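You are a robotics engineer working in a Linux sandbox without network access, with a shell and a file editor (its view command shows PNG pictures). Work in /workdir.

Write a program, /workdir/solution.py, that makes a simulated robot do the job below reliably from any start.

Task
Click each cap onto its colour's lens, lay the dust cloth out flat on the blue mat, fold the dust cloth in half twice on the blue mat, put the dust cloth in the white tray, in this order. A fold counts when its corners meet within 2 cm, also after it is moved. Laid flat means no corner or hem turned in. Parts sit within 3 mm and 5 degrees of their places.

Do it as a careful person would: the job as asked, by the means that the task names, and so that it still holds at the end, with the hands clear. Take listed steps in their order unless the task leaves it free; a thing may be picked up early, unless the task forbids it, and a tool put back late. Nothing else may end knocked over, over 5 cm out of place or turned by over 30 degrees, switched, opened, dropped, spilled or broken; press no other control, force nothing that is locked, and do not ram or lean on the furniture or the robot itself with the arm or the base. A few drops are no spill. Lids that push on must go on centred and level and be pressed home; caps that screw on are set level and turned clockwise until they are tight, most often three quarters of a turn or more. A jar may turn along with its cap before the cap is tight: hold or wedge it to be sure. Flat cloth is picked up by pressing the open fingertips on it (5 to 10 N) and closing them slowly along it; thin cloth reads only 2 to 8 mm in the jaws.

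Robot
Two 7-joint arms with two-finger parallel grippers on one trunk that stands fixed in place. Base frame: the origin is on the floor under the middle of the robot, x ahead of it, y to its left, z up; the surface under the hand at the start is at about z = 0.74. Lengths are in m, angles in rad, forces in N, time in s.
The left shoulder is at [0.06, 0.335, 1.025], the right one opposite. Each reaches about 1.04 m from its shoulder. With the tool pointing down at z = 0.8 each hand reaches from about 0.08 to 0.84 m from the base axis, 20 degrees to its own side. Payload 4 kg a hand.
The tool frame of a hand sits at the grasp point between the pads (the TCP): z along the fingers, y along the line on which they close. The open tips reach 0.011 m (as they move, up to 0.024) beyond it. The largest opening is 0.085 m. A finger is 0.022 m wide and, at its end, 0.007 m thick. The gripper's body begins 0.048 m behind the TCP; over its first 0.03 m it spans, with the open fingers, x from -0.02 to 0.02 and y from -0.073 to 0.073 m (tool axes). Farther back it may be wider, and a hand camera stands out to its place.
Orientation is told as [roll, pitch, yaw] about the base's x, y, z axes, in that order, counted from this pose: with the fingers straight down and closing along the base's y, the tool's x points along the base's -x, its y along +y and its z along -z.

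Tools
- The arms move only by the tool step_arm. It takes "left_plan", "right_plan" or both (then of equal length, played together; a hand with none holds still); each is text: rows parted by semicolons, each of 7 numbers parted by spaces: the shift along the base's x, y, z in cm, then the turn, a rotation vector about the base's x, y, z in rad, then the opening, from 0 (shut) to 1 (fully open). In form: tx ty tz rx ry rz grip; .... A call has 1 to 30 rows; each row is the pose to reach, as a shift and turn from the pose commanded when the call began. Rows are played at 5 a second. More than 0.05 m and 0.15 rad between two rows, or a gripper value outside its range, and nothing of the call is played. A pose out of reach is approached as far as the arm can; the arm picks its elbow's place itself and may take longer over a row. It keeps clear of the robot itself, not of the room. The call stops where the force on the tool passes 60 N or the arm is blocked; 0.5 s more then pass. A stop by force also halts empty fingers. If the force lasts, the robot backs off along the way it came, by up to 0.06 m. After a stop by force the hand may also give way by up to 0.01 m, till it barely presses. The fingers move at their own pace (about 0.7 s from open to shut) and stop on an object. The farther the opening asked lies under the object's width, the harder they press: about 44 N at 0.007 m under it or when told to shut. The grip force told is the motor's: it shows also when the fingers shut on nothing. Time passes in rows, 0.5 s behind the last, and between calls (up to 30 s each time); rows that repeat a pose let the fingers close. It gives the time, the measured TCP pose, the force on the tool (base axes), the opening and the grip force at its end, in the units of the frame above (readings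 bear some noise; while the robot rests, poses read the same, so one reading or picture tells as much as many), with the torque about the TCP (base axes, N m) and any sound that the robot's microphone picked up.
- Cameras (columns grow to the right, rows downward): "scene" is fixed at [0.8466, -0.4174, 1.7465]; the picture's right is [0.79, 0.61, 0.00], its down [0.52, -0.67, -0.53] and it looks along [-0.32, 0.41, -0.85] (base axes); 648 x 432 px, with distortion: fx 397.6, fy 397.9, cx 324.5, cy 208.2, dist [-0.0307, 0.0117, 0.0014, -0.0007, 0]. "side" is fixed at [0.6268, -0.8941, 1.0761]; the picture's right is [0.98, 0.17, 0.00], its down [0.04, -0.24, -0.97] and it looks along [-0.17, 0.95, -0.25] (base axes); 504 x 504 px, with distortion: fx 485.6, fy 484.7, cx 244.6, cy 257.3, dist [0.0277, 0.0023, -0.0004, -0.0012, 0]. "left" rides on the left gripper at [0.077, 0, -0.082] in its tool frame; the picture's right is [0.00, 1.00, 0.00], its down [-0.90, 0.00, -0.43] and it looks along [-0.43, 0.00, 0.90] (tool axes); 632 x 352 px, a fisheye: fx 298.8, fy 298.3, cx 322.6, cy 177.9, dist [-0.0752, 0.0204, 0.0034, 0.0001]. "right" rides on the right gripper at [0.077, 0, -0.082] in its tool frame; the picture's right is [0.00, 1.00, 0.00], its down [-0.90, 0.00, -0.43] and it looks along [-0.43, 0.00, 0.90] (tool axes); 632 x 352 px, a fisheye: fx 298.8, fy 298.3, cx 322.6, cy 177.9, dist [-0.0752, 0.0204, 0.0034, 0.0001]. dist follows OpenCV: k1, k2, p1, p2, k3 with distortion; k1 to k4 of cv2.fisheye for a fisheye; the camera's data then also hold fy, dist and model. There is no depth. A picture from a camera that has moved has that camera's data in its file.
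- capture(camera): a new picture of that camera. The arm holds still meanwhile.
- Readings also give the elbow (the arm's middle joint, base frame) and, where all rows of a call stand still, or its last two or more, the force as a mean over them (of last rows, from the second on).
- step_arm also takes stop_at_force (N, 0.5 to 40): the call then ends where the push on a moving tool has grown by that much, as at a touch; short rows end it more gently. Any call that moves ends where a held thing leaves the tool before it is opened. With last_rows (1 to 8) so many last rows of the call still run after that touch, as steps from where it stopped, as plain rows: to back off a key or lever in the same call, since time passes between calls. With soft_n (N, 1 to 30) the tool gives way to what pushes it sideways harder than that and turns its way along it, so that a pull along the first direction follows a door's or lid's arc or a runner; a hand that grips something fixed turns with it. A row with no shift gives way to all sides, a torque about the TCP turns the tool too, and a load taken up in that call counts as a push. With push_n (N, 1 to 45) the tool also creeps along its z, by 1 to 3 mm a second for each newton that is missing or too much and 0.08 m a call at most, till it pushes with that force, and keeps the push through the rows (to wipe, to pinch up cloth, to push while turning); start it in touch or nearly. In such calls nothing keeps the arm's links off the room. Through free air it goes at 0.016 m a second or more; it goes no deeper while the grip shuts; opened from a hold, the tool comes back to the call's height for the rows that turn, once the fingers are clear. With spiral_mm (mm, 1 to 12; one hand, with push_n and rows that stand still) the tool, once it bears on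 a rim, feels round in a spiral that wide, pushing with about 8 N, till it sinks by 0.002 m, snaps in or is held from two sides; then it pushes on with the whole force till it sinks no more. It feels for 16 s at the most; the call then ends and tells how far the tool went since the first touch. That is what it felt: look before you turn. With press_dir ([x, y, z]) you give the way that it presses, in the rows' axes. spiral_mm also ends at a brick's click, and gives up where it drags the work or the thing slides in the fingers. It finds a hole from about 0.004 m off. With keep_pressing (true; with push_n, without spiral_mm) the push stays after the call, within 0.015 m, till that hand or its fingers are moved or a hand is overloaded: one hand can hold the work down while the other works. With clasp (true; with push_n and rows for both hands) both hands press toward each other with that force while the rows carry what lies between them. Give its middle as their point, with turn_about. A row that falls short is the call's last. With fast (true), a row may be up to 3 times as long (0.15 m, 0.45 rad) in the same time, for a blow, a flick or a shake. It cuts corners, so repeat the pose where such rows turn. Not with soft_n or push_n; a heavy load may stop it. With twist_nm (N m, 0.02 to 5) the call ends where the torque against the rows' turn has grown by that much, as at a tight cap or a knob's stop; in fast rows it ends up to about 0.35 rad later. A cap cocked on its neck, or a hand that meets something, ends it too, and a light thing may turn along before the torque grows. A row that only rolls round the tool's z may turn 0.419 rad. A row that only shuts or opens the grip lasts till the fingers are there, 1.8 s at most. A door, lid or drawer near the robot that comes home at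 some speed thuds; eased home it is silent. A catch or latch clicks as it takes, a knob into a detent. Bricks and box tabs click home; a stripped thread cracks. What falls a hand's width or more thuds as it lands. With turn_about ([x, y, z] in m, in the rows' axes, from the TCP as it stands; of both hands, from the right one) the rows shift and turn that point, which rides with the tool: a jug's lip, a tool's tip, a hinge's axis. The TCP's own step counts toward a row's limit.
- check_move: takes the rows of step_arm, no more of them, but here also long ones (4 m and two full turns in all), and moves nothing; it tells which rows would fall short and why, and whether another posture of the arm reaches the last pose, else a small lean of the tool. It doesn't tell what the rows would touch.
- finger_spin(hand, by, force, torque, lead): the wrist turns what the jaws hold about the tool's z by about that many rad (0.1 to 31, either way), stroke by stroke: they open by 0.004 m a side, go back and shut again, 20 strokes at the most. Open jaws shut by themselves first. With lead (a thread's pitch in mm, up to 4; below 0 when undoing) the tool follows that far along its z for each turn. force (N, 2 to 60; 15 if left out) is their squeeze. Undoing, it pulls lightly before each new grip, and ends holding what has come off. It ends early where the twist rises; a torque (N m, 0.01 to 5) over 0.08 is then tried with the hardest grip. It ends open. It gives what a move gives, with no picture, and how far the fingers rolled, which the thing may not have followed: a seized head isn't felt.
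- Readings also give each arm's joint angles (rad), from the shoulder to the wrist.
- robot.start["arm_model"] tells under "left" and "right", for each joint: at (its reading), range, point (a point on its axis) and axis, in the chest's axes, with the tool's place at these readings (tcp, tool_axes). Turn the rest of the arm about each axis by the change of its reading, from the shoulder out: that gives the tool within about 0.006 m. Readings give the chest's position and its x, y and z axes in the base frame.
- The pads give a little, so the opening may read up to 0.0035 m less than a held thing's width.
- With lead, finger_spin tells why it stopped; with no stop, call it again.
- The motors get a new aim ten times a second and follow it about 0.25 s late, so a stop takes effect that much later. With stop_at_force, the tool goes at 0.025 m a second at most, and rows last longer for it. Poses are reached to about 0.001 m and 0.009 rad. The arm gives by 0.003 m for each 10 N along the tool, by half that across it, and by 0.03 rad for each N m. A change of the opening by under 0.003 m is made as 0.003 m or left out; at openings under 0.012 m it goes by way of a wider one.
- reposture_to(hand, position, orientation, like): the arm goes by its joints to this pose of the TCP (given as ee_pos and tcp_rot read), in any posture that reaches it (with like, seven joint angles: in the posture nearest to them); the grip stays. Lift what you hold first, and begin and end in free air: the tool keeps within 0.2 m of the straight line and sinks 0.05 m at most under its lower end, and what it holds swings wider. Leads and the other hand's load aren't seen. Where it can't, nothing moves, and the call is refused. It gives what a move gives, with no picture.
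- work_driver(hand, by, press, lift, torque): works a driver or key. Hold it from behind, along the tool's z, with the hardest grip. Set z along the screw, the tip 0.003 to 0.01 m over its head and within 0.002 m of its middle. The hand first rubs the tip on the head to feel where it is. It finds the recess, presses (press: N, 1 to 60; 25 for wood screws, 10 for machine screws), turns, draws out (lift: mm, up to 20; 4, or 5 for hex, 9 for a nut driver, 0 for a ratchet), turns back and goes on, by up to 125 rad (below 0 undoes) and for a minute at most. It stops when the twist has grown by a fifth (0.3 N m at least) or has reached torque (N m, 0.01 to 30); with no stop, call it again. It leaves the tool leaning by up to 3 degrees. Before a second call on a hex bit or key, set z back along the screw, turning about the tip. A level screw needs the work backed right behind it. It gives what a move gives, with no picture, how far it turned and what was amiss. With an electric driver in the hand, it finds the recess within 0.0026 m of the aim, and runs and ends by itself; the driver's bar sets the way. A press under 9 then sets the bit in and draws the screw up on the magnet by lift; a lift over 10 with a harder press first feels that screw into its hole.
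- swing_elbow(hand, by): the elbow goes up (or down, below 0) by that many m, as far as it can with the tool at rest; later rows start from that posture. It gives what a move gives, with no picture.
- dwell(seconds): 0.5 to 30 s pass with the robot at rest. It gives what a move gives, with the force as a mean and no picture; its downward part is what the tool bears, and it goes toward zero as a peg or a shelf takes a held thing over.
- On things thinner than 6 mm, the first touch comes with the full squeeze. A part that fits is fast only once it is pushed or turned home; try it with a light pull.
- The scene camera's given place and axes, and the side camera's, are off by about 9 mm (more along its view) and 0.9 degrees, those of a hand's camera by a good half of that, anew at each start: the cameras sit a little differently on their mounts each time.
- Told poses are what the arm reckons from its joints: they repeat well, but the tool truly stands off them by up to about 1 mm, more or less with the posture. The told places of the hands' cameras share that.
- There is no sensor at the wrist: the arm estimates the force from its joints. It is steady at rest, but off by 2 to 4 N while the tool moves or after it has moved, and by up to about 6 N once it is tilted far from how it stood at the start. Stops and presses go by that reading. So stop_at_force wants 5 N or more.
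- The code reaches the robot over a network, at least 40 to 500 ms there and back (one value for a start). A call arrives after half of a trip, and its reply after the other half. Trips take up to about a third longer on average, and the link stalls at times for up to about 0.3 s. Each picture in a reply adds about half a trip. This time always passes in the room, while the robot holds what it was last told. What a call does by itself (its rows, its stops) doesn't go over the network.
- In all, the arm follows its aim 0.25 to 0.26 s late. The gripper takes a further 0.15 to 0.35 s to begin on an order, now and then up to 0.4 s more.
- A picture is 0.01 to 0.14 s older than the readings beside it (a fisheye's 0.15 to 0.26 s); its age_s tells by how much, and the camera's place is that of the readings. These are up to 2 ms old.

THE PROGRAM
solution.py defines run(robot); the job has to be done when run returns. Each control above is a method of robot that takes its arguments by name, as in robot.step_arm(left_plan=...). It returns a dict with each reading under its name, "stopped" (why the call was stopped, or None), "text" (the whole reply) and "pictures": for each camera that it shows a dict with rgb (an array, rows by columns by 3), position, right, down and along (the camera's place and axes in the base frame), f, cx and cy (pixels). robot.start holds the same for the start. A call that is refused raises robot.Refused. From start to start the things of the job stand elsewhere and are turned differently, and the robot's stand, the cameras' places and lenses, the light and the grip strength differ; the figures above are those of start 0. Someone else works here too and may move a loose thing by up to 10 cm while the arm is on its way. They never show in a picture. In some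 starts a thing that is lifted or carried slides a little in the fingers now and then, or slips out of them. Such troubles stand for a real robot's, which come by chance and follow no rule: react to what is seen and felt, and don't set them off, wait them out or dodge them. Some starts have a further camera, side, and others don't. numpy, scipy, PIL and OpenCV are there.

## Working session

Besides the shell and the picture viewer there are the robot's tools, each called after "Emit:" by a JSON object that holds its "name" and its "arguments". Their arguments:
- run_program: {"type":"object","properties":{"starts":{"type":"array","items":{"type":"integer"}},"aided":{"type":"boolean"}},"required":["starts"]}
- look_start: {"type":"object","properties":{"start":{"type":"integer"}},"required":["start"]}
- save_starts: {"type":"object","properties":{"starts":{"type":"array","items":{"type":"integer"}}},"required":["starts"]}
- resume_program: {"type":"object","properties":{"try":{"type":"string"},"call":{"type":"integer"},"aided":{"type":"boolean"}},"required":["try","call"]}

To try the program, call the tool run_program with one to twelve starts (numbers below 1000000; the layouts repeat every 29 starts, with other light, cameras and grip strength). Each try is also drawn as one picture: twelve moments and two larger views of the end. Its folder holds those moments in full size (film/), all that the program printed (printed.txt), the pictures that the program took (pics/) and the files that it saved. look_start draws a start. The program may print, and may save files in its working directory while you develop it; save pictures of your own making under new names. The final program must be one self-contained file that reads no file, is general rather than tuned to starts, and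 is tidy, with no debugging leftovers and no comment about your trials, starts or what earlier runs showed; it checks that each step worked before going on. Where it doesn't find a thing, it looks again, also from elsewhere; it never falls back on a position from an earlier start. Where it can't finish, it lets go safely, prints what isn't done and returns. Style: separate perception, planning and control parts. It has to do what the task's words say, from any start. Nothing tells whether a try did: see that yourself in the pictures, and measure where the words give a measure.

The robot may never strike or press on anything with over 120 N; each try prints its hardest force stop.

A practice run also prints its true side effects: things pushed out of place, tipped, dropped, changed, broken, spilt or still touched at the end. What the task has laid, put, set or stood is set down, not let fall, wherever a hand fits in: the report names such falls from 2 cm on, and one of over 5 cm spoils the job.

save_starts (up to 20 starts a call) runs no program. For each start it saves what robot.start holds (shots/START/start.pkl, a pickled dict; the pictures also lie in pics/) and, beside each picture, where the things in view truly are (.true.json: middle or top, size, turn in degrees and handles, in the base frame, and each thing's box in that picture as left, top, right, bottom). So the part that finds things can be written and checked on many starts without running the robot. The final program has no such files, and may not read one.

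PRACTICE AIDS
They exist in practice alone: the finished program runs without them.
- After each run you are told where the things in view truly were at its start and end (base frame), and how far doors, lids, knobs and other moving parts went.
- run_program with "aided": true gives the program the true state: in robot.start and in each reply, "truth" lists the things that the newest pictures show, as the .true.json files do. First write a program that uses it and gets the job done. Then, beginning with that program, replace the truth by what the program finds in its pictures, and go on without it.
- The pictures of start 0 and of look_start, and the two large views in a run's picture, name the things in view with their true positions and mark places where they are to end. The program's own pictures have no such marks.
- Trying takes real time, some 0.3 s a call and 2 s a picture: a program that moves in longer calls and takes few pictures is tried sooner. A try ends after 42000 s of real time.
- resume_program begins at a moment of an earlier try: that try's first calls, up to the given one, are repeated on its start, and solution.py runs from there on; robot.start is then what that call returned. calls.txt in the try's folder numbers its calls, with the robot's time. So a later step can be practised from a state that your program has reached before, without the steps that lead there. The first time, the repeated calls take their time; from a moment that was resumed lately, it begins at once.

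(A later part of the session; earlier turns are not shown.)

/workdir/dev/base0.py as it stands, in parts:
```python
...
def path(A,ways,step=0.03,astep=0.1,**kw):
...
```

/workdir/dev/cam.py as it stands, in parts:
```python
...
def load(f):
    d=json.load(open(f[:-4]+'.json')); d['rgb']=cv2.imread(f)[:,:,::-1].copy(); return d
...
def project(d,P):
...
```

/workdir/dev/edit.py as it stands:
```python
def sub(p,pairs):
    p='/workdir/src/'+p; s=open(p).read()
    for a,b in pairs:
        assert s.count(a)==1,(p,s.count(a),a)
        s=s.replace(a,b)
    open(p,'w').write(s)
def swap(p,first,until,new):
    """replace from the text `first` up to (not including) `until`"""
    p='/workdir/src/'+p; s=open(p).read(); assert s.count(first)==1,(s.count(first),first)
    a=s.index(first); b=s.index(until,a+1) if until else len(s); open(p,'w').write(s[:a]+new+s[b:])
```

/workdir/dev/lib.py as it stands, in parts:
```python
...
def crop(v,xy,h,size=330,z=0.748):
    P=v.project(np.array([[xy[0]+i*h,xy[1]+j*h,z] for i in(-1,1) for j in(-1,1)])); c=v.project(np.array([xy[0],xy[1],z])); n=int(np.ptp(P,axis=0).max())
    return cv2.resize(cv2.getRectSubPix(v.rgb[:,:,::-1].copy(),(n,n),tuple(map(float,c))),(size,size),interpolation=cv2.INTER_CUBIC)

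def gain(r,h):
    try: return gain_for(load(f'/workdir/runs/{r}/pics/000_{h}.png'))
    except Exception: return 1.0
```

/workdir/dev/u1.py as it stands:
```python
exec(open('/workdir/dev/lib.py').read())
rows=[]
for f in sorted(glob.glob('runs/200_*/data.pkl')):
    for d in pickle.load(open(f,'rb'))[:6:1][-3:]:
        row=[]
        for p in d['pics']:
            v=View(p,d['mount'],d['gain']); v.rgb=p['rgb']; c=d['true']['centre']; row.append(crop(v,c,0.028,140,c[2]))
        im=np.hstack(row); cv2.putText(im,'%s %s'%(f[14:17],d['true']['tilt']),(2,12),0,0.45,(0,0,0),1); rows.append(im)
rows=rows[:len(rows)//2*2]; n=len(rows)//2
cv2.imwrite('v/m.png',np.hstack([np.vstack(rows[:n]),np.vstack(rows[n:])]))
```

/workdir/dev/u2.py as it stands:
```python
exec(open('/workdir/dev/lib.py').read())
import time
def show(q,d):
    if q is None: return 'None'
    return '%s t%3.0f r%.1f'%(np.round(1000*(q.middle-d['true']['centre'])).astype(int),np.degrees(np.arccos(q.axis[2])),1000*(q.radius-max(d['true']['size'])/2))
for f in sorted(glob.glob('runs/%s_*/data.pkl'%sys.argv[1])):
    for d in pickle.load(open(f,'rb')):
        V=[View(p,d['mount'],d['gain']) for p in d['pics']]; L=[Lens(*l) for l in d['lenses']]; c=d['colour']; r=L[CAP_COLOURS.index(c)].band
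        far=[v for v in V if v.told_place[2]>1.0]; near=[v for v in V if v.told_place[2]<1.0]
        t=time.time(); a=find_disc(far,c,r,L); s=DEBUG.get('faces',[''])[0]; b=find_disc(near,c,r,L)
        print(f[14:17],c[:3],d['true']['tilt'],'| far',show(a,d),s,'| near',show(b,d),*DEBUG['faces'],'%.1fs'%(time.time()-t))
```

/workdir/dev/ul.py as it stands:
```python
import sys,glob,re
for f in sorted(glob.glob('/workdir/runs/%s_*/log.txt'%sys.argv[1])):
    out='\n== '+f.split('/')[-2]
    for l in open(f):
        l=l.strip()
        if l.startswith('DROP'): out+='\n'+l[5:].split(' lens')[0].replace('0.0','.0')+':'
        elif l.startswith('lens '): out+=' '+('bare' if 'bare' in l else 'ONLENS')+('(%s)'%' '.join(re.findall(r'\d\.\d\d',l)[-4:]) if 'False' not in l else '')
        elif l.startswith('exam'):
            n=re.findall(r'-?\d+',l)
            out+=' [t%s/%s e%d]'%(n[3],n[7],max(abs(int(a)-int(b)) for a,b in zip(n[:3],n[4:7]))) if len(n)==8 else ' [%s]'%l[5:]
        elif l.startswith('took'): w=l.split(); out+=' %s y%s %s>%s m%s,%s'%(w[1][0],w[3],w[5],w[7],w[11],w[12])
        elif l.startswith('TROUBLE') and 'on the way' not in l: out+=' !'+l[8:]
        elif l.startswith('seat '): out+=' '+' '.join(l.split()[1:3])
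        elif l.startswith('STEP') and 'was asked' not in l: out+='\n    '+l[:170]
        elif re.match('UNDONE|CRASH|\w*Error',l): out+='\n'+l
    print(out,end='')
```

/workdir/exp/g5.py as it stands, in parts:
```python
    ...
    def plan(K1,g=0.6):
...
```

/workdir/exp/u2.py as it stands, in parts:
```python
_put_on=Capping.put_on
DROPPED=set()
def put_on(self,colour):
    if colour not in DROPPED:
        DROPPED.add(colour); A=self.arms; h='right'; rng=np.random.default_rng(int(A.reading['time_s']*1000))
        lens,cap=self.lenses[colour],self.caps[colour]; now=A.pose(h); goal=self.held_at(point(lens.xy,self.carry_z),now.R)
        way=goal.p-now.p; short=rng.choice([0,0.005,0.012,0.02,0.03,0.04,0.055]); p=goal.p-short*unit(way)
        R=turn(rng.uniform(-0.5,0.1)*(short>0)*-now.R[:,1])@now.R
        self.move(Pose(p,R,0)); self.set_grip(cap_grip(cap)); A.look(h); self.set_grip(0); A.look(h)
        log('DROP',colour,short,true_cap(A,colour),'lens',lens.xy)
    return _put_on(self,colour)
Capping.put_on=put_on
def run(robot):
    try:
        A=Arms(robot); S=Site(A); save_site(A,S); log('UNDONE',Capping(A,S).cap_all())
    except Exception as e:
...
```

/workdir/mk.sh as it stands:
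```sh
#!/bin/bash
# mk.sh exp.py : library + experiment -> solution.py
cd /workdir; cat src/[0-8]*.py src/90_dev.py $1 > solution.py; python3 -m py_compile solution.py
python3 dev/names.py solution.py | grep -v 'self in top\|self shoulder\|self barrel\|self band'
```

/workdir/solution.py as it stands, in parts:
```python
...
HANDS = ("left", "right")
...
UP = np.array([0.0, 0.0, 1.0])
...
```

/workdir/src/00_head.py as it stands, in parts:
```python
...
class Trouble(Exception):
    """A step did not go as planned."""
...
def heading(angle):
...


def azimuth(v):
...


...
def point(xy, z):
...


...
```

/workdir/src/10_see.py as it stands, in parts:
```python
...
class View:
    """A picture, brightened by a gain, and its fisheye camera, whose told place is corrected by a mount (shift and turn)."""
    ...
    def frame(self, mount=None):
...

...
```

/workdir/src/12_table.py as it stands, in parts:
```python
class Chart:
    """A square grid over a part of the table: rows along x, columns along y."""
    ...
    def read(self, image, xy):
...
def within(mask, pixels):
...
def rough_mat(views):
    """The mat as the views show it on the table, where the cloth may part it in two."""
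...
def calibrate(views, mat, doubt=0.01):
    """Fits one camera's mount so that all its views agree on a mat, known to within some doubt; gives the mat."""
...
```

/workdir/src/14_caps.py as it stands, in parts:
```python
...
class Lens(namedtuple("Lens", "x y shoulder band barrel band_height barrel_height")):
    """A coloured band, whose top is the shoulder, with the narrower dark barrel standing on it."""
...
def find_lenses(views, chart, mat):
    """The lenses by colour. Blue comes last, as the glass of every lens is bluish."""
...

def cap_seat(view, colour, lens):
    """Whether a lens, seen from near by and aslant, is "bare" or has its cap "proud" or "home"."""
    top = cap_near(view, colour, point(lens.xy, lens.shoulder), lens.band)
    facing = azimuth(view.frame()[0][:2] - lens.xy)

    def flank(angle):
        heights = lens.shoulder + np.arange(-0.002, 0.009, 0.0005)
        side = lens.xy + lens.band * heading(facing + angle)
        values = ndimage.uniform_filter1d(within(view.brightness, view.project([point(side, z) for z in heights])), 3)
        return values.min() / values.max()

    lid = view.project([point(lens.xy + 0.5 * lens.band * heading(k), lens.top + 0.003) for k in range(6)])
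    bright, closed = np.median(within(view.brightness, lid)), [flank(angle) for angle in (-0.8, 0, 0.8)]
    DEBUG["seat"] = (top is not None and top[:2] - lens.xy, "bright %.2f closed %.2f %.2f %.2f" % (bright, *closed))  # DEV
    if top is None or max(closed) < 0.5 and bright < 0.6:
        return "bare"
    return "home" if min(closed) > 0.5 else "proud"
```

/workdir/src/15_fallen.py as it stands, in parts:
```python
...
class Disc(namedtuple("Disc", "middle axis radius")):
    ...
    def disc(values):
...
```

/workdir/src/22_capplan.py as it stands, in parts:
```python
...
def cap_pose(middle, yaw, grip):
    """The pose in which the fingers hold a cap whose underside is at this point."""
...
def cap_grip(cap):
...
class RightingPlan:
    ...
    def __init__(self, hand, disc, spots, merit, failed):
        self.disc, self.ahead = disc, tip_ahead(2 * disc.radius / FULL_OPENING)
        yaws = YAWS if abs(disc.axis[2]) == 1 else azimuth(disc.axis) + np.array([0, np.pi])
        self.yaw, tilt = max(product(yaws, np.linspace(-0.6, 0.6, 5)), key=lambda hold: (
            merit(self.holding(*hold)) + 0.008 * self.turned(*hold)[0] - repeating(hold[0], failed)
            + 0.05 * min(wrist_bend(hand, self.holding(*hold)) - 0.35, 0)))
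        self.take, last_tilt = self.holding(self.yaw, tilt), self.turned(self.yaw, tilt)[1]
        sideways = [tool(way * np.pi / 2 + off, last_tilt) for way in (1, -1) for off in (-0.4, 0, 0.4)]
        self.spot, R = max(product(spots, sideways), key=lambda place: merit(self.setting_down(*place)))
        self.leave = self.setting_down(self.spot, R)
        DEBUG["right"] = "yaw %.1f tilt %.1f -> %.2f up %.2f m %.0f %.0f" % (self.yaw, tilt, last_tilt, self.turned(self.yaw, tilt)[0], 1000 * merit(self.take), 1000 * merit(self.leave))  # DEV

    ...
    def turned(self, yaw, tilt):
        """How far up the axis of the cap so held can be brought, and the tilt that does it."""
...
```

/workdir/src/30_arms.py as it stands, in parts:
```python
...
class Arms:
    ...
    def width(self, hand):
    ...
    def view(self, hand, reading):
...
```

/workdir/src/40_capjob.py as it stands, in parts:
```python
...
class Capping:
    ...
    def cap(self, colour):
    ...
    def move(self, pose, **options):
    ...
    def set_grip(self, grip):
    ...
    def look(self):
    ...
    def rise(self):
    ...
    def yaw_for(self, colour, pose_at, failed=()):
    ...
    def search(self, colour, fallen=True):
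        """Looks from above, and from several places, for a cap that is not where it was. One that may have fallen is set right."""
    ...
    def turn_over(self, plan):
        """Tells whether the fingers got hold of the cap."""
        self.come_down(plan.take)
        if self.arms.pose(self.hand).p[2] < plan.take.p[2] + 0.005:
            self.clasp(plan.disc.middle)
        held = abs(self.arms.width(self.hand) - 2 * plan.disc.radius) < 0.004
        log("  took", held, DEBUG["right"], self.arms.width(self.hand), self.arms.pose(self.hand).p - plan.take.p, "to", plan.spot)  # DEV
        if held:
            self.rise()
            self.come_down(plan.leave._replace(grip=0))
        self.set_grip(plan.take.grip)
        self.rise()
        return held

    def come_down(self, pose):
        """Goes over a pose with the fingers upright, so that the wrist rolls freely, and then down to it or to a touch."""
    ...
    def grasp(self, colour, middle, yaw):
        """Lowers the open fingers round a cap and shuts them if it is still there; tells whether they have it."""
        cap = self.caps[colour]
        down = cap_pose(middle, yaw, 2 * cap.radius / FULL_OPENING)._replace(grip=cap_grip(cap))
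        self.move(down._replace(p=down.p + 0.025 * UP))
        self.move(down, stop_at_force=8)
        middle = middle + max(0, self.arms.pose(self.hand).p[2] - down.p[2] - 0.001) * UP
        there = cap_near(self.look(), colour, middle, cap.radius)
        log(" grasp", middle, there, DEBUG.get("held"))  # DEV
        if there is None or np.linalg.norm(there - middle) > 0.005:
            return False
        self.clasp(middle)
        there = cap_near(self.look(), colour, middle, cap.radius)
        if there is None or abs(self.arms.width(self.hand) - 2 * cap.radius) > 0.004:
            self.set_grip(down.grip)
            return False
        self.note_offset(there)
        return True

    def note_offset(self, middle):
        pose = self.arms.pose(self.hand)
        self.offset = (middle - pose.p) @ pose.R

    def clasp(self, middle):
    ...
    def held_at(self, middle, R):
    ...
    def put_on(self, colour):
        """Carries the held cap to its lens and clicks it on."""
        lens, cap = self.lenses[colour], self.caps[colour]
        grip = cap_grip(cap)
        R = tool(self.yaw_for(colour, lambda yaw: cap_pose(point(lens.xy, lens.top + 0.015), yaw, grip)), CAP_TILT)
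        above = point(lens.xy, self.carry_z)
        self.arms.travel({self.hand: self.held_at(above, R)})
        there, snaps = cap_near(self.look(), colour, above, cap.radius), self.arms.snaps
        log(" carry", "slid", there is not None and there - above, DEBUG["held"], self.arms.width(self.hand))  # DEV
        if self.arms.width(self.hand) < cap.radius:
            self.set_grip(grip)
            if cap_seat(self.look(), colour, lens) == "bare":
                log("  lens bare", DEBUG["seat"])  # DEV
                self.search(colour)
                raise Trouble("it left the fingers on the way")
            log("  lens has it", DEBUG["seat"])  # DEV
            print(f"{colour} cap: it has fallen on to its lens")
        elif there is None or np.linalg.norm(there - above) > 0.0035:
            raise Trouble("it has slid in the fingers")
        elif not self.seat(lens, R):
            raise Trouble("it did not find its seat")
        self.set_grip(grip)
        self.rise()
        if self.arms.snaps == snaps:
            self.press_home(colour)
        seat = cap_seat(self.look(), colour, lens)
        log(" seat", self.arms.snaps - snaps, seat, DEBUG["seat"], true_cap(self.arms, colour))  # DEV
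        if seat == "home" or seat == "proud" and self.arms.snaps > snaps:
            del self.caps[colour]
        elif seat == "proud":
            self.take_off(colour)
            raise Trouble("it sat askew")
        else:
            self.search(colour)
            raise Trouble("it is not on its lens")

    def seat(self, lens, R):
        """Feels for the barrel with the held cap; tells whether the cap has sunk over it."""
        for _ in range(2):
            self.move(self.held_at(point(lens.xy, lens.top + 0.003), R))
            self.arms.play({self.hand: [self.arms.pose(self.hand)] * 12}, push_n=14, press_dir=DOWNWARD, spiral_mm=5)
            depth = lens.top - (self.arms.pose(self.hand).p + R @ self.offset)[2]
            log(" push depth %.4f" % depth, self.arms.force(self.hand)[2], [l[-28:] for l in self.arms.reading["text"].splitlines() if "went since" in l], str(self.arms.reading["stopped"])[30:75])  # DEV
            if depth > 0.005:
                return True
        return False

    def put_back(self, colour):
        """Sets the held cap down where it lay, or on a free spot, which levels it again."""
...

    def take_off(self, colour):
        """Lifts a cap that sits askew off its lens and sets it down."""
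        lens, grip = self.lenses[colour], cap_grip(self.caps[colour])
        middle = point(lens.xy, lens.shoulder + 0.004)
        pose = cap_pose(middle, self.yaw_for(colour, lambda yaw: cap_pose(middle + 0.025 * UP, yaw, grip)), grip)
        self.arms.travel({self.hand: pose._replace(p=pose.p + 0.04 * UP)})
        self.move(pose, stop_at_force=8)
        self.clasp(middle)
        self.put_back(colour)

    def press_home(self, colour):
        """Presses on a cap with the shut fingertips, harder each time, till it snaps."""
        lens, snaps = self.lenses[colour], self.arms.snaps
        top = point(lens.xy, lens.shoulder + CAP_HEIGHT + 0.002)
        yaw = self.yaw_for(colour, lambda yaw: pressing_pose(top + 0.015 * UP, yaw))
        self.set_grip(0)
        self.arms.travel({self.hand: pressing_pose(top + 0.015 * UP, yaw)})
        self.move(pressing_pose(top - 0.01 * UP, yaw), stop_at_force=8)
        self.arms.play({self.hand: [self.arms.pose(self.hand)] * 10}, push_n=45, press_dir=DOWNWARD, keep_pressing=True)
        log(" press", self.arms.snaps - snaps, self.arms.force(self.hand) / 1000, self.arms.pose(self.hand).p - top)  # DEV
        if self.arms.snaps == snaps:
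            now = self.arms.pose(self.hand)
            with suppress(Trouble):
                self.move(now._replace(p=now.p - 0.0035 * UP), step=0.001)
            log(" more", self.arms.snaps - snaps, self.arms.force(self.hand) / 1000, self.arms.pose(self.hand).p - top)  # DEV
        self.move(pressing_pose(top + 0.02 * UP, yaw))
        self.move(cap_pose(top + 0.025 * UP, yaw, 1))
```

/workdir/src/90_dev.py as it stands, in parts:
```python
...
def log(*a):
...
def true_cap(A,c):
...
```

```bash
cd /workdir && cat > dev/s1.py <<'E'
"""collects close views of lenses (camera near, lens between the fingers' line) from runs"""
exec(open('/workdir/dev/lib.py').read())
from multiprocessing import Pool
def one(r):
    name=r.split('/')[-1]
    try:
        fs={h:sorted(glob.glob(r+'/pics/*_%s.png'%h)) for h in HANDS}; g={h:gain(name,h) for h in HANDS}; m={h:np.zeros(6) for h in HANDS}
        V={h:[View(load(f),m[h],g[h]) for f in fs[h][:5]] for h in HANDS}
        mat=calibrate(V['right'],rough_mat([V[h][0] for h in HANDS]))
        front,side=mat.x-mat.length/2,mat.y-mat.width/2
        chart=Chart((front-0.03,side-0.4),(front+0.44,side+0.03),0.002)
        L=find_lenses(V['right'][1:],chart,mat); out=[]
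        for f in fs['right'][5:]:
            d=json.load(open(f[:-3]+'json')); A=np.array([d[k] for k in('right','down','along')]).T
            Rt=A@np.array([[0,1,0],[-0.9,0,-0.43],[-0.43,0,0.9]]); tcp=np.array(d['position'])-Rt@[0.077,0,-0.082]
            for c,l in L.items():
                if np.linalg.norm(tcp[:2]-l.xy)<0.015 and tcp[2]<l.top+0.08: out.append(dict(run=name,f=f,c=c,lens=tuple(l),mount=m['right'].copy(),gain=g['right'],dz=tcp[2]-l.top))
        return out
    except Exception as e: print(name,e); return []
if __name__=='__main__':
    R=[r for p in sys.argv[2:] for r in sorted(glob.glob('/workdir/runs/%s_start*'%p))]
    D=sum(Pool(4).map(one,R),[]); pickle.dump(D,open(sys.argv[1],'wb')); print(len(D))
E
nproc; python3 dev/s1.py dev/seat202.pkl 202 && python3 - <<'E'
exec(open('/workdir/dev/lib.py').read())
D=pickle.load(open('/workdir/dev/seat202.pkl','rb'))
D=[d for d in D if d['run'] in('202_start334','202_start333')]
ims=[]
for d in D:
    v=View(load(d['f']),d['mount'],d['gain']); l=Lens(*d['lens']); im=crop(v,l.xy,0.026,140,l.shoulder)
    cv2.putText(im,d['f'].split('/')[-1][:3]+' %.0f'%(1000*d['dz']),(2,12),0,0.45,(0,0,0),1); ims.append(im)
n=10; ims+=[ims[0]*0]*(-len(ims)%n)
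cv2.imwrite('/workdir/dev/m.png',np.vstack([np.hstack(ims[i:i+n]) for i in range(0,len(ims),n)])); print(len(D))
E
```

```text
2
149
52
```

View /workdir/dev/m.png

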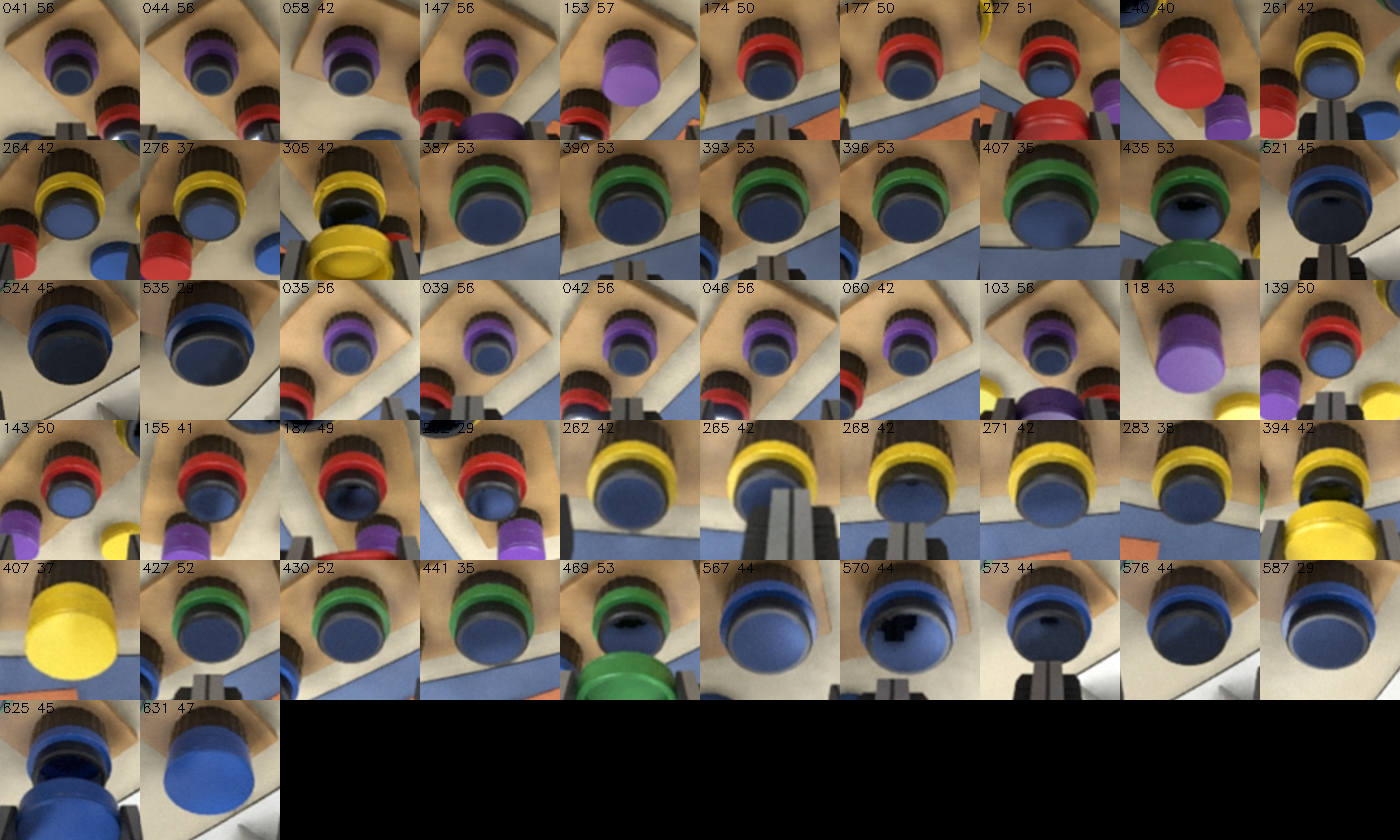

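```bash
cd /workdir && sed -i 's/Pool(4)/Pool(2)/' dev/s1.py && time python3 dev/s1.py dev/seat188.pkl 188 189 198 167 && cat > dev/s2.py <<'E'
exec(open('/workdir/dev/lib.py').read())
D=pickle.load(open('/workdir/dev/seat202.pkl','rb'))+pickle.load(open('/workdir/dev/seat188.pkl','rb'))
R=[]
for d in D:
    v=View(load(d['f']),d['mount'],d['gain']); l=Lens(*d['lens']); facing=azimuth(v.frame()[0][:2]-l.xy)
    def light(r,z): return np.median(within(v.brightness,v.project([point(l.xy+r*heading(facing+a),z) for a in np.linspace(-0.6,0.6,7)])))
    band=light(l.band,l.shoulder-0.002)
    ratio=min(light(l.barrel,z) for z in np.linspace(l.shoulder+0.004,l.top,4))/band
    R.append((ratio,cap_seat(v,d['c'],l),d['c'],d['f'],crop(v,l.xy,0.026,110,l.shoulder)))
R.sort(key=lambda r:r[0])
import collections
h=collections.Counter((round(r[0],1),r[1]) for r in R)
print(sorted(h.items()))
k=np.searchsorted([r[0] for r in R],0.65); ims=[]
for r in R[k-24:k+24]:
    im=r[4]; cv2.putText(im,'%.2f %s'%r[:2],(2,12),0,0.42,(0,0,0),1); ims.append(im)
n=12; cv2.imwrite('/workdir/dev/m.png',np.vstack([np.hstack(ims[i:i+n]) for i in range(0,len(ims),n)]))
E
python3 dev/s2.py
```

```text
167_start1000 list index out of range
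167_start1001 list index out of range
167_start1002 list index out of range
167_start1003 list index out of range
167_start1004 list index out of range
167_start1005 list index out of range
167_start1006 list index out of range
167_start1007 list index out of range
167_start1008 list index out of range
167_start1009 list index out of range
167_start1010 list index out of range
167_start1011 list index out of range
361
[((np.float64(0.2), 'bare'), 2), ((np.float64(0.2), 'home'), 1), ((np.float64(0.2), 'proud'), 104), ((np.float64(0.3), 'bare'), 2), ((np.float64(0.3), 'home'), 3), ((np.float64(0.3), 'proud'), 181), ((np.float64(0.4), 'home'), 3), ((np.float64(0.4), 'proud'), 10), ((np.float64(0.5), 'home'), 2), ((np.float64(0.9), 'home'), 3), ((np.float64(1.0), 'home'), 69), ((np.float64(1.1), 'home'), 110), ((np.float64(1.2), 'home'), 19), ((np.float64(1.3), 'home'), 1)]
real	1m22.161s
user	2m31.434s
sys	0m9.273s
```

View /workdir/dev/m.png

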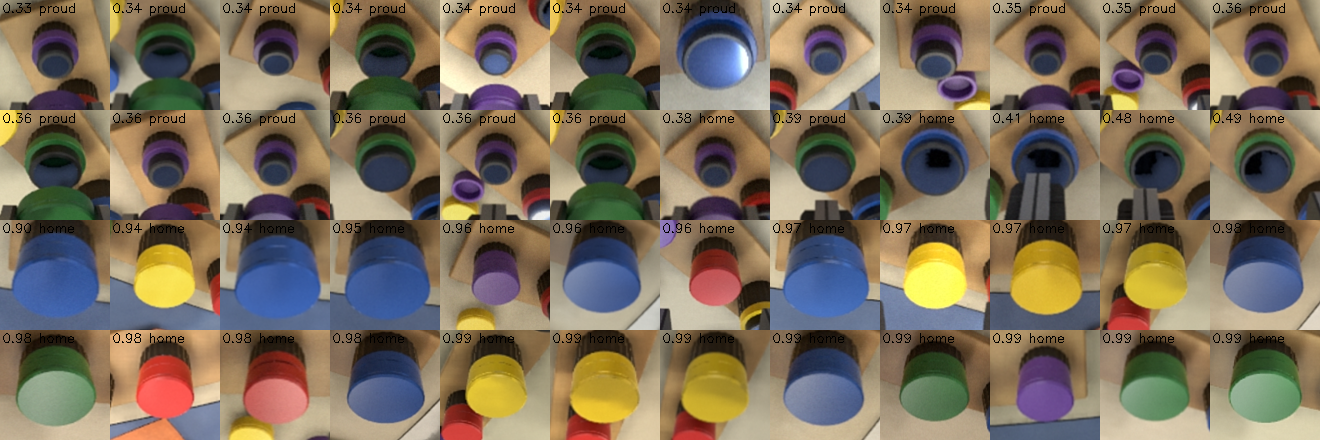

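```bash
cd /workdir && cat dev/edit.py && python3 dev/ul.py 202 | grep -v "STEP" | cut -c1-520 | sed -n 1,50p
```

```text
def sub(p,pairs):
    p='/workdir/src/'+p; s=open(p).read()
    for a,b in pairs:
        assert s.count(a)==1,(p,s.count(a),a)
        s=s.replace(a,b)
    open(p,'w').write(s)
def swap(p,first,until,new):
    """replace from the text `first` up to (not including) `until`"""
    p='/workdir/src/'+p; s=open(p).read(); assert s.count(first)==1,(s.count(first),first)
    a=s.index(first); b=s.index(until,a+1) if until else len(s); open(p,'w').write(s[:a]+new+s[b:])

== 202_start332
purple .0550 ([628 -437 754] 90): ONLENS(0.48 0.88 0.29 0.80) 0 proud
red .0550 ([670 -443 746] 180): ONLENS(0.67 0.76 0.26 0.81) 0 proud
yellow .0050 ([560 -460 746] 180): ONLENS(0.73 0.56 0.18 0.82) 0 proud
green .0400 ([700 -450 746] 0): ONLENS(0.50 0.37 0.25 0.94) 0 proud
blue .0050 ([626 -240 748] 0): ONLENS(0.25 0.46 0.21 0.70) 0 bare [t0/0 e1] !blue it is not on its lens 1 home
UNDONE (red yellow)
== 202_start333
purple .0300 ([612 -520 746] 180): ONLENS(0.40 0.77 0.28 0.78) 0 proud [t180/180 e2] T y1.9 0.6>-0.97 m-3,7 [t92/90 e0] T y4.3 -0.3>-0.97 m5,6 [t0/0 e1] !purple it sat askew 1 home
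red .0120 ([588 -504 755] 38): bare [t180/38 e0] T y-2.8 0.3>-0.97 m3,9 [t0/0 e1] 1 home
yellow .0550 None: ONLENS(0.63 0.81 0.20 0.79) 0 proud
green .0000 ([727 -489 746] 180): ONLENS(0.41 0.73 0.24 0.85) 0 proud
blue .0300 ([685 -470 752] 162): ONLENS(0.21 0.62 0.23 0.80) 0 proud
UNDONE (yellow green blue)
== 202_start334
purple .0120 ([527 -436 746] 0): ONLENS(0.50 0.68 0.27 0.94) 0 proud [t0/0 e1] !purple it sat askew 1 home
red .0550 ([603 -344 753] 149): ONLENS(0.60 0.79 0.25 0.90) 0 proud !red a move was refused: row 1 steps farther than a row can; nothing moved !red it was not between the fingers 0 proud [t180/31 e1] T y2.5 0.6>-0.97 m1,8 [t0/0 e1] !red it sat askew
yellow .0120 ([556 -431 746] 180): ONLENS(0.53 0.60 0.21 0.85) 0 proud [yellow None true ([556 -431 746] 180)] [t180/180 e1] T y-0.7 0.0>-0.97 m6,6 [yellow ([505 -336 747] t180) true None] T y1.5 0.6>-0.97 m8,6 [t90/90 e0] T y4.7 0.3>-0.97 m7,4 [t0/0 e0] !yellow it sat askew 1 home
green .0200 ([637 -396 746] 180): ONLENS(0.43 0.70 0.27 0.84)
blue .0120 ([670 -357 746] 0): ONLENS(0.28 0.78 0.26 0.79) 0 proud
UNDONE (red green)
== 202_start335
purple .0000 ([503 -370 777] 0): ONLENS(0.79 0.92 0.82 0.87) 1 home
red .0120 ([540 -445 746] 180): ONLENS(0.43 0.76 0.22 0.85) 0 proud
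yellow .0120 None: ONLENS(0.47 0.84 0.19 0.67) 0 proud
green .0120 ([767 -503 746] 0): ONLENS(0.45 0.73 0.30 0.90) 0 proud
blue .0050 ([738 -305 748] 180): ONLENS(0.23 0.73 0.23 0.76) 0 proud
UNDONE (red yellow)
== 202_start336
purple .0400 None: ONLENS(0.44 0.64 0.23 0.87) 0 proud
red .0400 None: ONLENS(0.62 0.75 0.23 0.87) 0 proud
yellow .0300 None: ONLENS(0.66 0.91 0.22 0.82) 0 proud
green .0120 None: ONLENS(0.39 0.69 0.30 0.78) 0 proud
blue .0200 None: ONLENS(0.46 0.46 0.25 0.76) 0 proud
UNDONE (purple red yellow)
== 202_start337
purple .0400 ([518 -268 746] 180): ONLENS(0.43 0.86 0.32 0.78) 0 proud
red .0000 ([555 -220 783] 0): ONLENS(0.99 0.92 0.85 0.92) 1 home
yellow .0120 ([501 -289 746] 0): ONLENS(0.45 0.77 0.19 0.81) 0 proud
green .0550 ([667 -338 753] 157): ONLENS(0.41 0.71 0.26 0.88) 0 proud
blue .0300 ([593 -285 746] 180): ONLENS(0.21 0.76 0.26 0.81) 0 proud
UNDONE (purple green blue)/workdir/dev/ul.py:15: SyntaxWarning: invalid escape sequence '\w'
  elif re.match('UNDONE|CRASH|\w*Error',l): out+='\n'+l
```

```bash
cd /workdir && grep -A60 "DROP blue" runs/202_start333/log.txt | grep -v "was asked" | cut -c1-150 | head -40; cat exp/u1.py | head -40
```

```text
DROP blue 0.0300 ([685 -470 752] 162) lens [733 -419]
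 carry slid False 4794 0.92 0.0000
  lens has it ([1.5 3.6] bright 0.21 closed 0.62 0.23 0.80)
 press 0 [-21 3.0 45] [0.8 0.0 18.7]
 more 0 [-23 3.2 49] [0.8 0.0 18.7]
 seat 0 proud ([-3.3 6.3] bright 0.39 closed 0.66 0.19 0.57) ([685 -470 752] 162)
  STEP t=777.3 stopped in row 4 (right hand): the arm was blocked (hand on something outside); the commanded pose is now the   r [0.7234, -0.4183, 0.8
TROUBLE blue an arm could not go on
  exam blue ([685 -469 753] t180) true ([685 -470 752] 162)
  took True yaw 1.6 tilt 0.3 -> -0.97 up -0.30 m 8 3 0.0441 [0.2 0.6 -0.1] to [674 -519]
  exam blue ([688 -506 747] t180) true ([688 -506 746] 180)
  took True yaw 1.7 tilt 0.3 -> -0.97 up -0.30 m 9 3 0.0435 [-0.1 -0.8 0.7] to [674 -519]
  exam blue ([695 -502 747] t180) true None
  took True yaw 1.7 tilt 0.3 -> -0.97 up -0.30 m 9 3 0.0441 [-0.5 -0.0 0.3] to [674 -519]
  exam blue ([675 -495 747] t180) true ([675 -495 746] 180)
  took True yaw 2.0 tilt 0.3 -> -0.97 up -0.30 m 9 3 0.0441 [-0.7 0.1 0.5] to [674 -519]
  exam blue ([697 -500 747] t180) true None
  took True yaw 1.8 tilt 0.3 -> -0.97 up -0.30 m 9 3 0.0441 [0.2 -0.4 0.6] to [674 -519]
  exam blue ([671 -492 747] t180) true ([671 -493 746] 180)
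  took True yaw 1.3 tilt 0.3 -> -0.97 up -0.30 m 9 3 0.0435 [-0.3 -0.1 0.8] to [674 -519]
  exam blue ([692 -503 747] t180) true ([692 -503 746] 180)
  took True yaw 1.8 tilt 0.3 -> -0.97 up -0.30 m 9 3 0.0441 [-0.5 -1.3 0.6] to [674 -519]
  exam blue ([682 -500 747] t180) true ([682 -500 746] 180)
  took True yaw 1.8 tilt 0.3 -> -0.97 up -0.30 m 9 3 0.0435 [-0.3 -0.8 0.5] to [674 -519]
  exam blue ([683 -499 747] t180) true None
  took True yaw 1.8 tilt 0.3 -> -0.97 up -0.30 m 9 3 0.0441 [0.6 -0.4 0.7] to [674 -519]
  exam blue ([682 -500 747] t180) true ([682 -500 746] 180)
  took True yaw 1.9 tilt 0.3 -> -0.97 up -0.30 m 9 3 0.0435 [0.2 -0.4 0.3] to [674 -519]
TROUBLE blue it does not come to lie right
  exam blue ([674 -496 748] t180) true ([675 -496 746] 180)
  took True yaw 2.1 tilt 0.3 -> -0.97 up -0.30 m 9 3 0.0441 [0.0 -0.5 0.5] to [674 -519]
  exam blue ([672 -493 747] t180) true ([672 -493 746] 180)
  took True yaw 2.2 tilt 0.3 -> -0.97 up -0.30 m 9 3 0.0441 [0.3 -0.5 0.7] to [674 -519]
  exam blue ([691 -501 747] t180) true ([691 -502 746] 180)
  took True yaw 1.9 tilt 0.3 -> -0.97 up -0.30 m 9 3 0.0435 [0.8 0.0 0.4] to [674 -519]
  STEP t=1287.7  (right joints [-0.148, 0.824, 0.264, 1.157, -0.204, 1.189, 2.955]) r [0.6342, -0.4908, 0.8809] F[-1.1, -0.3, -1.4] w0.0851
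  exam blue ([692 -503 747] t180) true None
  took True yaw 1.9 tilt 0.3 -> -0.97 up -0.30 m 9 3 0.0435 [-0.6 -0.6 0.7] to [674 -519]
  STEP t=1327.0  (right joints [-0.129, 0.826, 0.307, 1.161, -0.243, 1.19, 2.978]) r [0.6343, -0.4916, 0.881] F[-0.2, -0.3, -1.0] w0.0851
  exam blue ([675 -494 747] t180) true ([675 -494 746] 180)
import pickle
def ring_poses(xy): return [Pose(point(xy-0.02*heading(y),TABLE_Z+0.13),tool(y),1) for y in (np.pi/3,np.pi,-np.pi/3)]
def run(robot):
    data=[]
    try:
        A=Arms(robot); S=Site(A); save_site(A,S); C=Capping(A,S); h='right'
        k=int(A.reading['time_s']*1000+S.mat.x*1e6)%5
        for colour in (CAP_COLOURS[k],CAP_COLOURS[(k+2)%5]):
            C.search(colour); cap=C.caps[colour]; disc=Disc(point(cap.xy,TABLE_Z+0.006),-UP,cap.radius)
            for q in range(4):
                spot=C.obstacles.free_spot(C.others(colour))
                plan=RightingPlan(disc,spot,C.merit_for(colour)); C.set_right(plan)
                axis=plan.leave.R@plan.take.R.T@disc.axis; axis=unit(point(axis,0)) if abs(axis[2])<0.2 else -UP
                disc=Disc(None,axis,cap.radius); disc=disc._replace(middle=point(spot,TABLE_Z+disc.half_height))
                pics=[]
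                for p in sorted(ring_poses(spot)+search_poses(C.mat,spot)[:1],key=lambda p:abs(winding(h,p)-A.winding(h))):
                    A.travel({h:p}); A.note(robot.dwell(seconds=0.5)); r=robot.capture(camera=h); pics.append(r['pictures'][h])
                t=truth(r).get(colour+' lens cap'); log(colour,q,'want',disc.middle,'true',np.array(t['centre']),t['tilt'],t['yaw'])
                A.note(robot.dwell(seconds=0.5))
                data.append(dict(colour=colour,pics=pics,true=t,mount=A.mounts[h],gain=A.gains[h],lenses=[tuple(l) for l in C.lenses.values()],axis=axis*(1 if q>1 else -1),radius=cap.radius))
                disc=disc._replace(middle=np.array(t['centre']))
            C.caps[colour]=Cap(disc.middle[:2],cap.radius)
    except Exception as e:
        import traceback; log('CRASH',traceback.format_exc()[-900:])
    pickle.dump(data,open('data.pkl','wb'))
```

```bash
cd /workdir && cp -r src src_bak_202 && python3 - <<'E'
import sys; sys.path.insert(0,'dev')
from edit import *
swap('14_caps.py','def cap_seat(view, colour, lens):',None,'''def cap_seat(view, lens):
    """Whether a lens, seen from near by and aslant, is "bare" or has its cap "proud" or "home": how much of its dark barrel shows."""
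    facing = azimuth(view.frame()[0][:2] - lens.xy)

    def light(radius, heights):
        sides = lens.xy + radius * heading(facing + np.linspace(-0.8, 0.8, 7)).T
        return np.array([within(view.brightness, view.project([point(side, lens.shoulder + z) for side in sides])) for z in heights])

    band = np.median(light(lens.band, [-0.002]))
    barrel = np.median(light(lens.barrel, np.linspace(0.004, lens.barrel_height, 4)), axis=1)
    joint = ndimage.uniform_filter1d(light(lens.band, np.arange(-0.002, 0.009, 0.0005)), 3, axis=0)
    DEBUG["seat"] = "barrel %.2f joint %.2f" % (barrel.min() / band, (joint.min(0) / joint.max(0)).min())  # DEV
    if barrel.min() < 0.65 * band:
        return "bare"
    return "home" if np.all(joint.min(0) > 0.5 * joint.max(0)) else "proud"
''')
sub('22_capplan.py',[('0.008 * self.turned(*hold)[0]','0.022 * self.turned(*hold)[0]')])
swap('40_capjob.py','        if self.arms.width(self.hand) < cap.radius:\n','    def seat(self, lens, R):','''        if self.arms.width(self.hand) < cap.radius:
            print(f"{colour} cap: it left the fingers on the way")
        elif there is None or np.linalg.norm(there - above) > 0.0035:
            raise Trouble("it has slid in the fingers")
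        elif not self.seat(lens, R):
            raise Trouble("it did not find its seat")
        self.set_grip(grip)
        self.rise()
        self.make_fast(colour, snaps)

    def make_fast(self, colour, snaps):
        """Checks that a cap sits on its lens, and presses it home unless the count of snaps shows that it is."""
        lens = self.lenses[colour]
        seat = cap_seat(self.look(), lens)
        log("  lens", seat, DEBUG["seat"])  # DEV
        if seat != "bare" and self.arms.snaps == snaps:
            self.press_home(colour)
            seat = cap_seat(self.look(), lens)
        log(" seat", self.arms.snaps - snaps, seat, DEBUG["seat"], true_cap(self.arms, colour))  # DEV
        if seat == "bare":
            self.search(colour)
            raise Trouble("it is not on its lens")
        if seat == "proud" and self.arms.snaps == snaps:
            self.take_off(colour)
            raise Trouble("it sat askew")
        del self.caps[colour]

''')
swap('40_capjob.py','    def take_off(self, colour):','    def press_home','''    def take_off(self, colour):
        """Lifts a cap that sits askew off its lens, with no more than a light pull, and sets it down."""
        lens, grip = self.lenses[colour], cap_grip(self.caps[colour])
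        middle = point(lens.xy, lens.shoulder + 0.004)
        pose = cap_pose(middle, self.yaw_for(colour, lambda yaw: cap_pose(middle + 0.025 * UP, yaw, grip)), grip)
        self.come_down(pose)
        self.clasp(middle)
        if self.spans(lens.band):
            self.move(self.held_at(middle + 0.015 * UP, pose.R), stop_at_force=12)
        if self.arms.pose(self.hand).p[2] < pose.p[2] + 0.012:
            self.set_grip(grip)
            raise Trouble("it sits askew and does not come off")
        self.put_back(colour)

''')
sub('40_capjob.py',[
('held = abs(self.arms.width(self.hand) - 2 * plan.disc.radius) < 0.004','held = self.spans(plan.disc.radius)'),
('if there is None or abs(self.arms.width(self.hand) - 2 * cap.radius) > 0.004:','if there is None or not self.spans(cap.radius):'),
('''    def note_offset(self, middle):''','''    def spans(self, radius):
        return abs(self.arms.width(self.hand) - 2 * radius) < 0.004

    def note_offset(self, middle):'''),
])
E
sed -i "s/cap_seat(v,d\['c'\],l)/cap_seat(v,l)/" dev/s2.py && python3 dev/s2.py && tail -c 300 src/14_caps.py | cat -A | tail -3; head -3 src/15_fallen.py | cat -A
```

```text
[((np.float64(0.2), 'bare'), 107), ((np.float64(0.3), 'bare'), 186), ((np.float64(0.4), 'bare'), 13), ((np.float64(0.5), 'bare'), 2), ((np.float64(0.9), 'home'), 3), ((np.float64(1.0), 'home'), 69), ((np.float64(1.1), 'home'), 110), ((np.float64(1.2), 'home'), 19), ((np.float64(1.3), 'home'), 1)]
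    if barrel.min() < 0.65 * band:$
        return "bare"$
    return "home" if np.all(joint.min(0) > 0.5 * joint.max(0)) else "proud"$
$
$
# ---------------------------------------------------------------------------$
```

```bash
cd /workdir && cat > dev/ul.py <<'E'
import sys,glob,re
for f in sorted(glob.glob('/workdir/runs/%s_*/log.txt'%sys.argv[1])):
    out='\n== '+f.split('/')[-2]
    for l in open(f):
        l=l.strip()
        if l.startswith('DROP'): out+='\n'+l[5:].split(' lens')[0].replace('0.0','.0')+':'
        elif l.startswith('lens '): w=l.split(); out+=' %s(%s %s)'%(w[1],w[3],w[5])
        elif l.startswith('exam'):
            n=re.findall(r'-?\d+',l)
            out+=' [t%s/%s e%d]'%(n[3],n[7],max(abs(int(a)-int(b)) for a,b in zip(n[:3],n[4:7]))) if len(n)==8 else ' [t%s]'%n[3] if len(n)==4 and 'true None' in l else ' [%s]'%l[5:]
        elif l.startswith('took'): w=l.split(); out+=' %s y%s %s>%s m%s,%s'%(w[1][0],w[3],w[5],w[7],w[11],w[12])
        elif l.startswith('TROUBLE') and 'not on its lens' not in l: out+=' !'+l[8:]
        elif l.startswith('seat ') and 'bare' not in l: out+=' '+' '.join(l.split()[1:3])
        elif l.startswith('STEP') and 'was asked' not in l: out+='\n    '+l[:170]
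        elif re.match(r'UNDONE|CRASH|\w*Error',l): out+='\n'+l
    print(out,end='')
E
./mk.sh exp/u2.py
```

```text
ATTR? self axis 506
ATTR? self axis 520
ATTR? self radius 496
ATTR? self axis 522
ATTR? self axis 500
ATTR? self axis 496
ATTR? self radius 510
ATTR? self axis 496
ATTR? self radius 523
ATTR? self axis 510
ATTR? self axis 523
```

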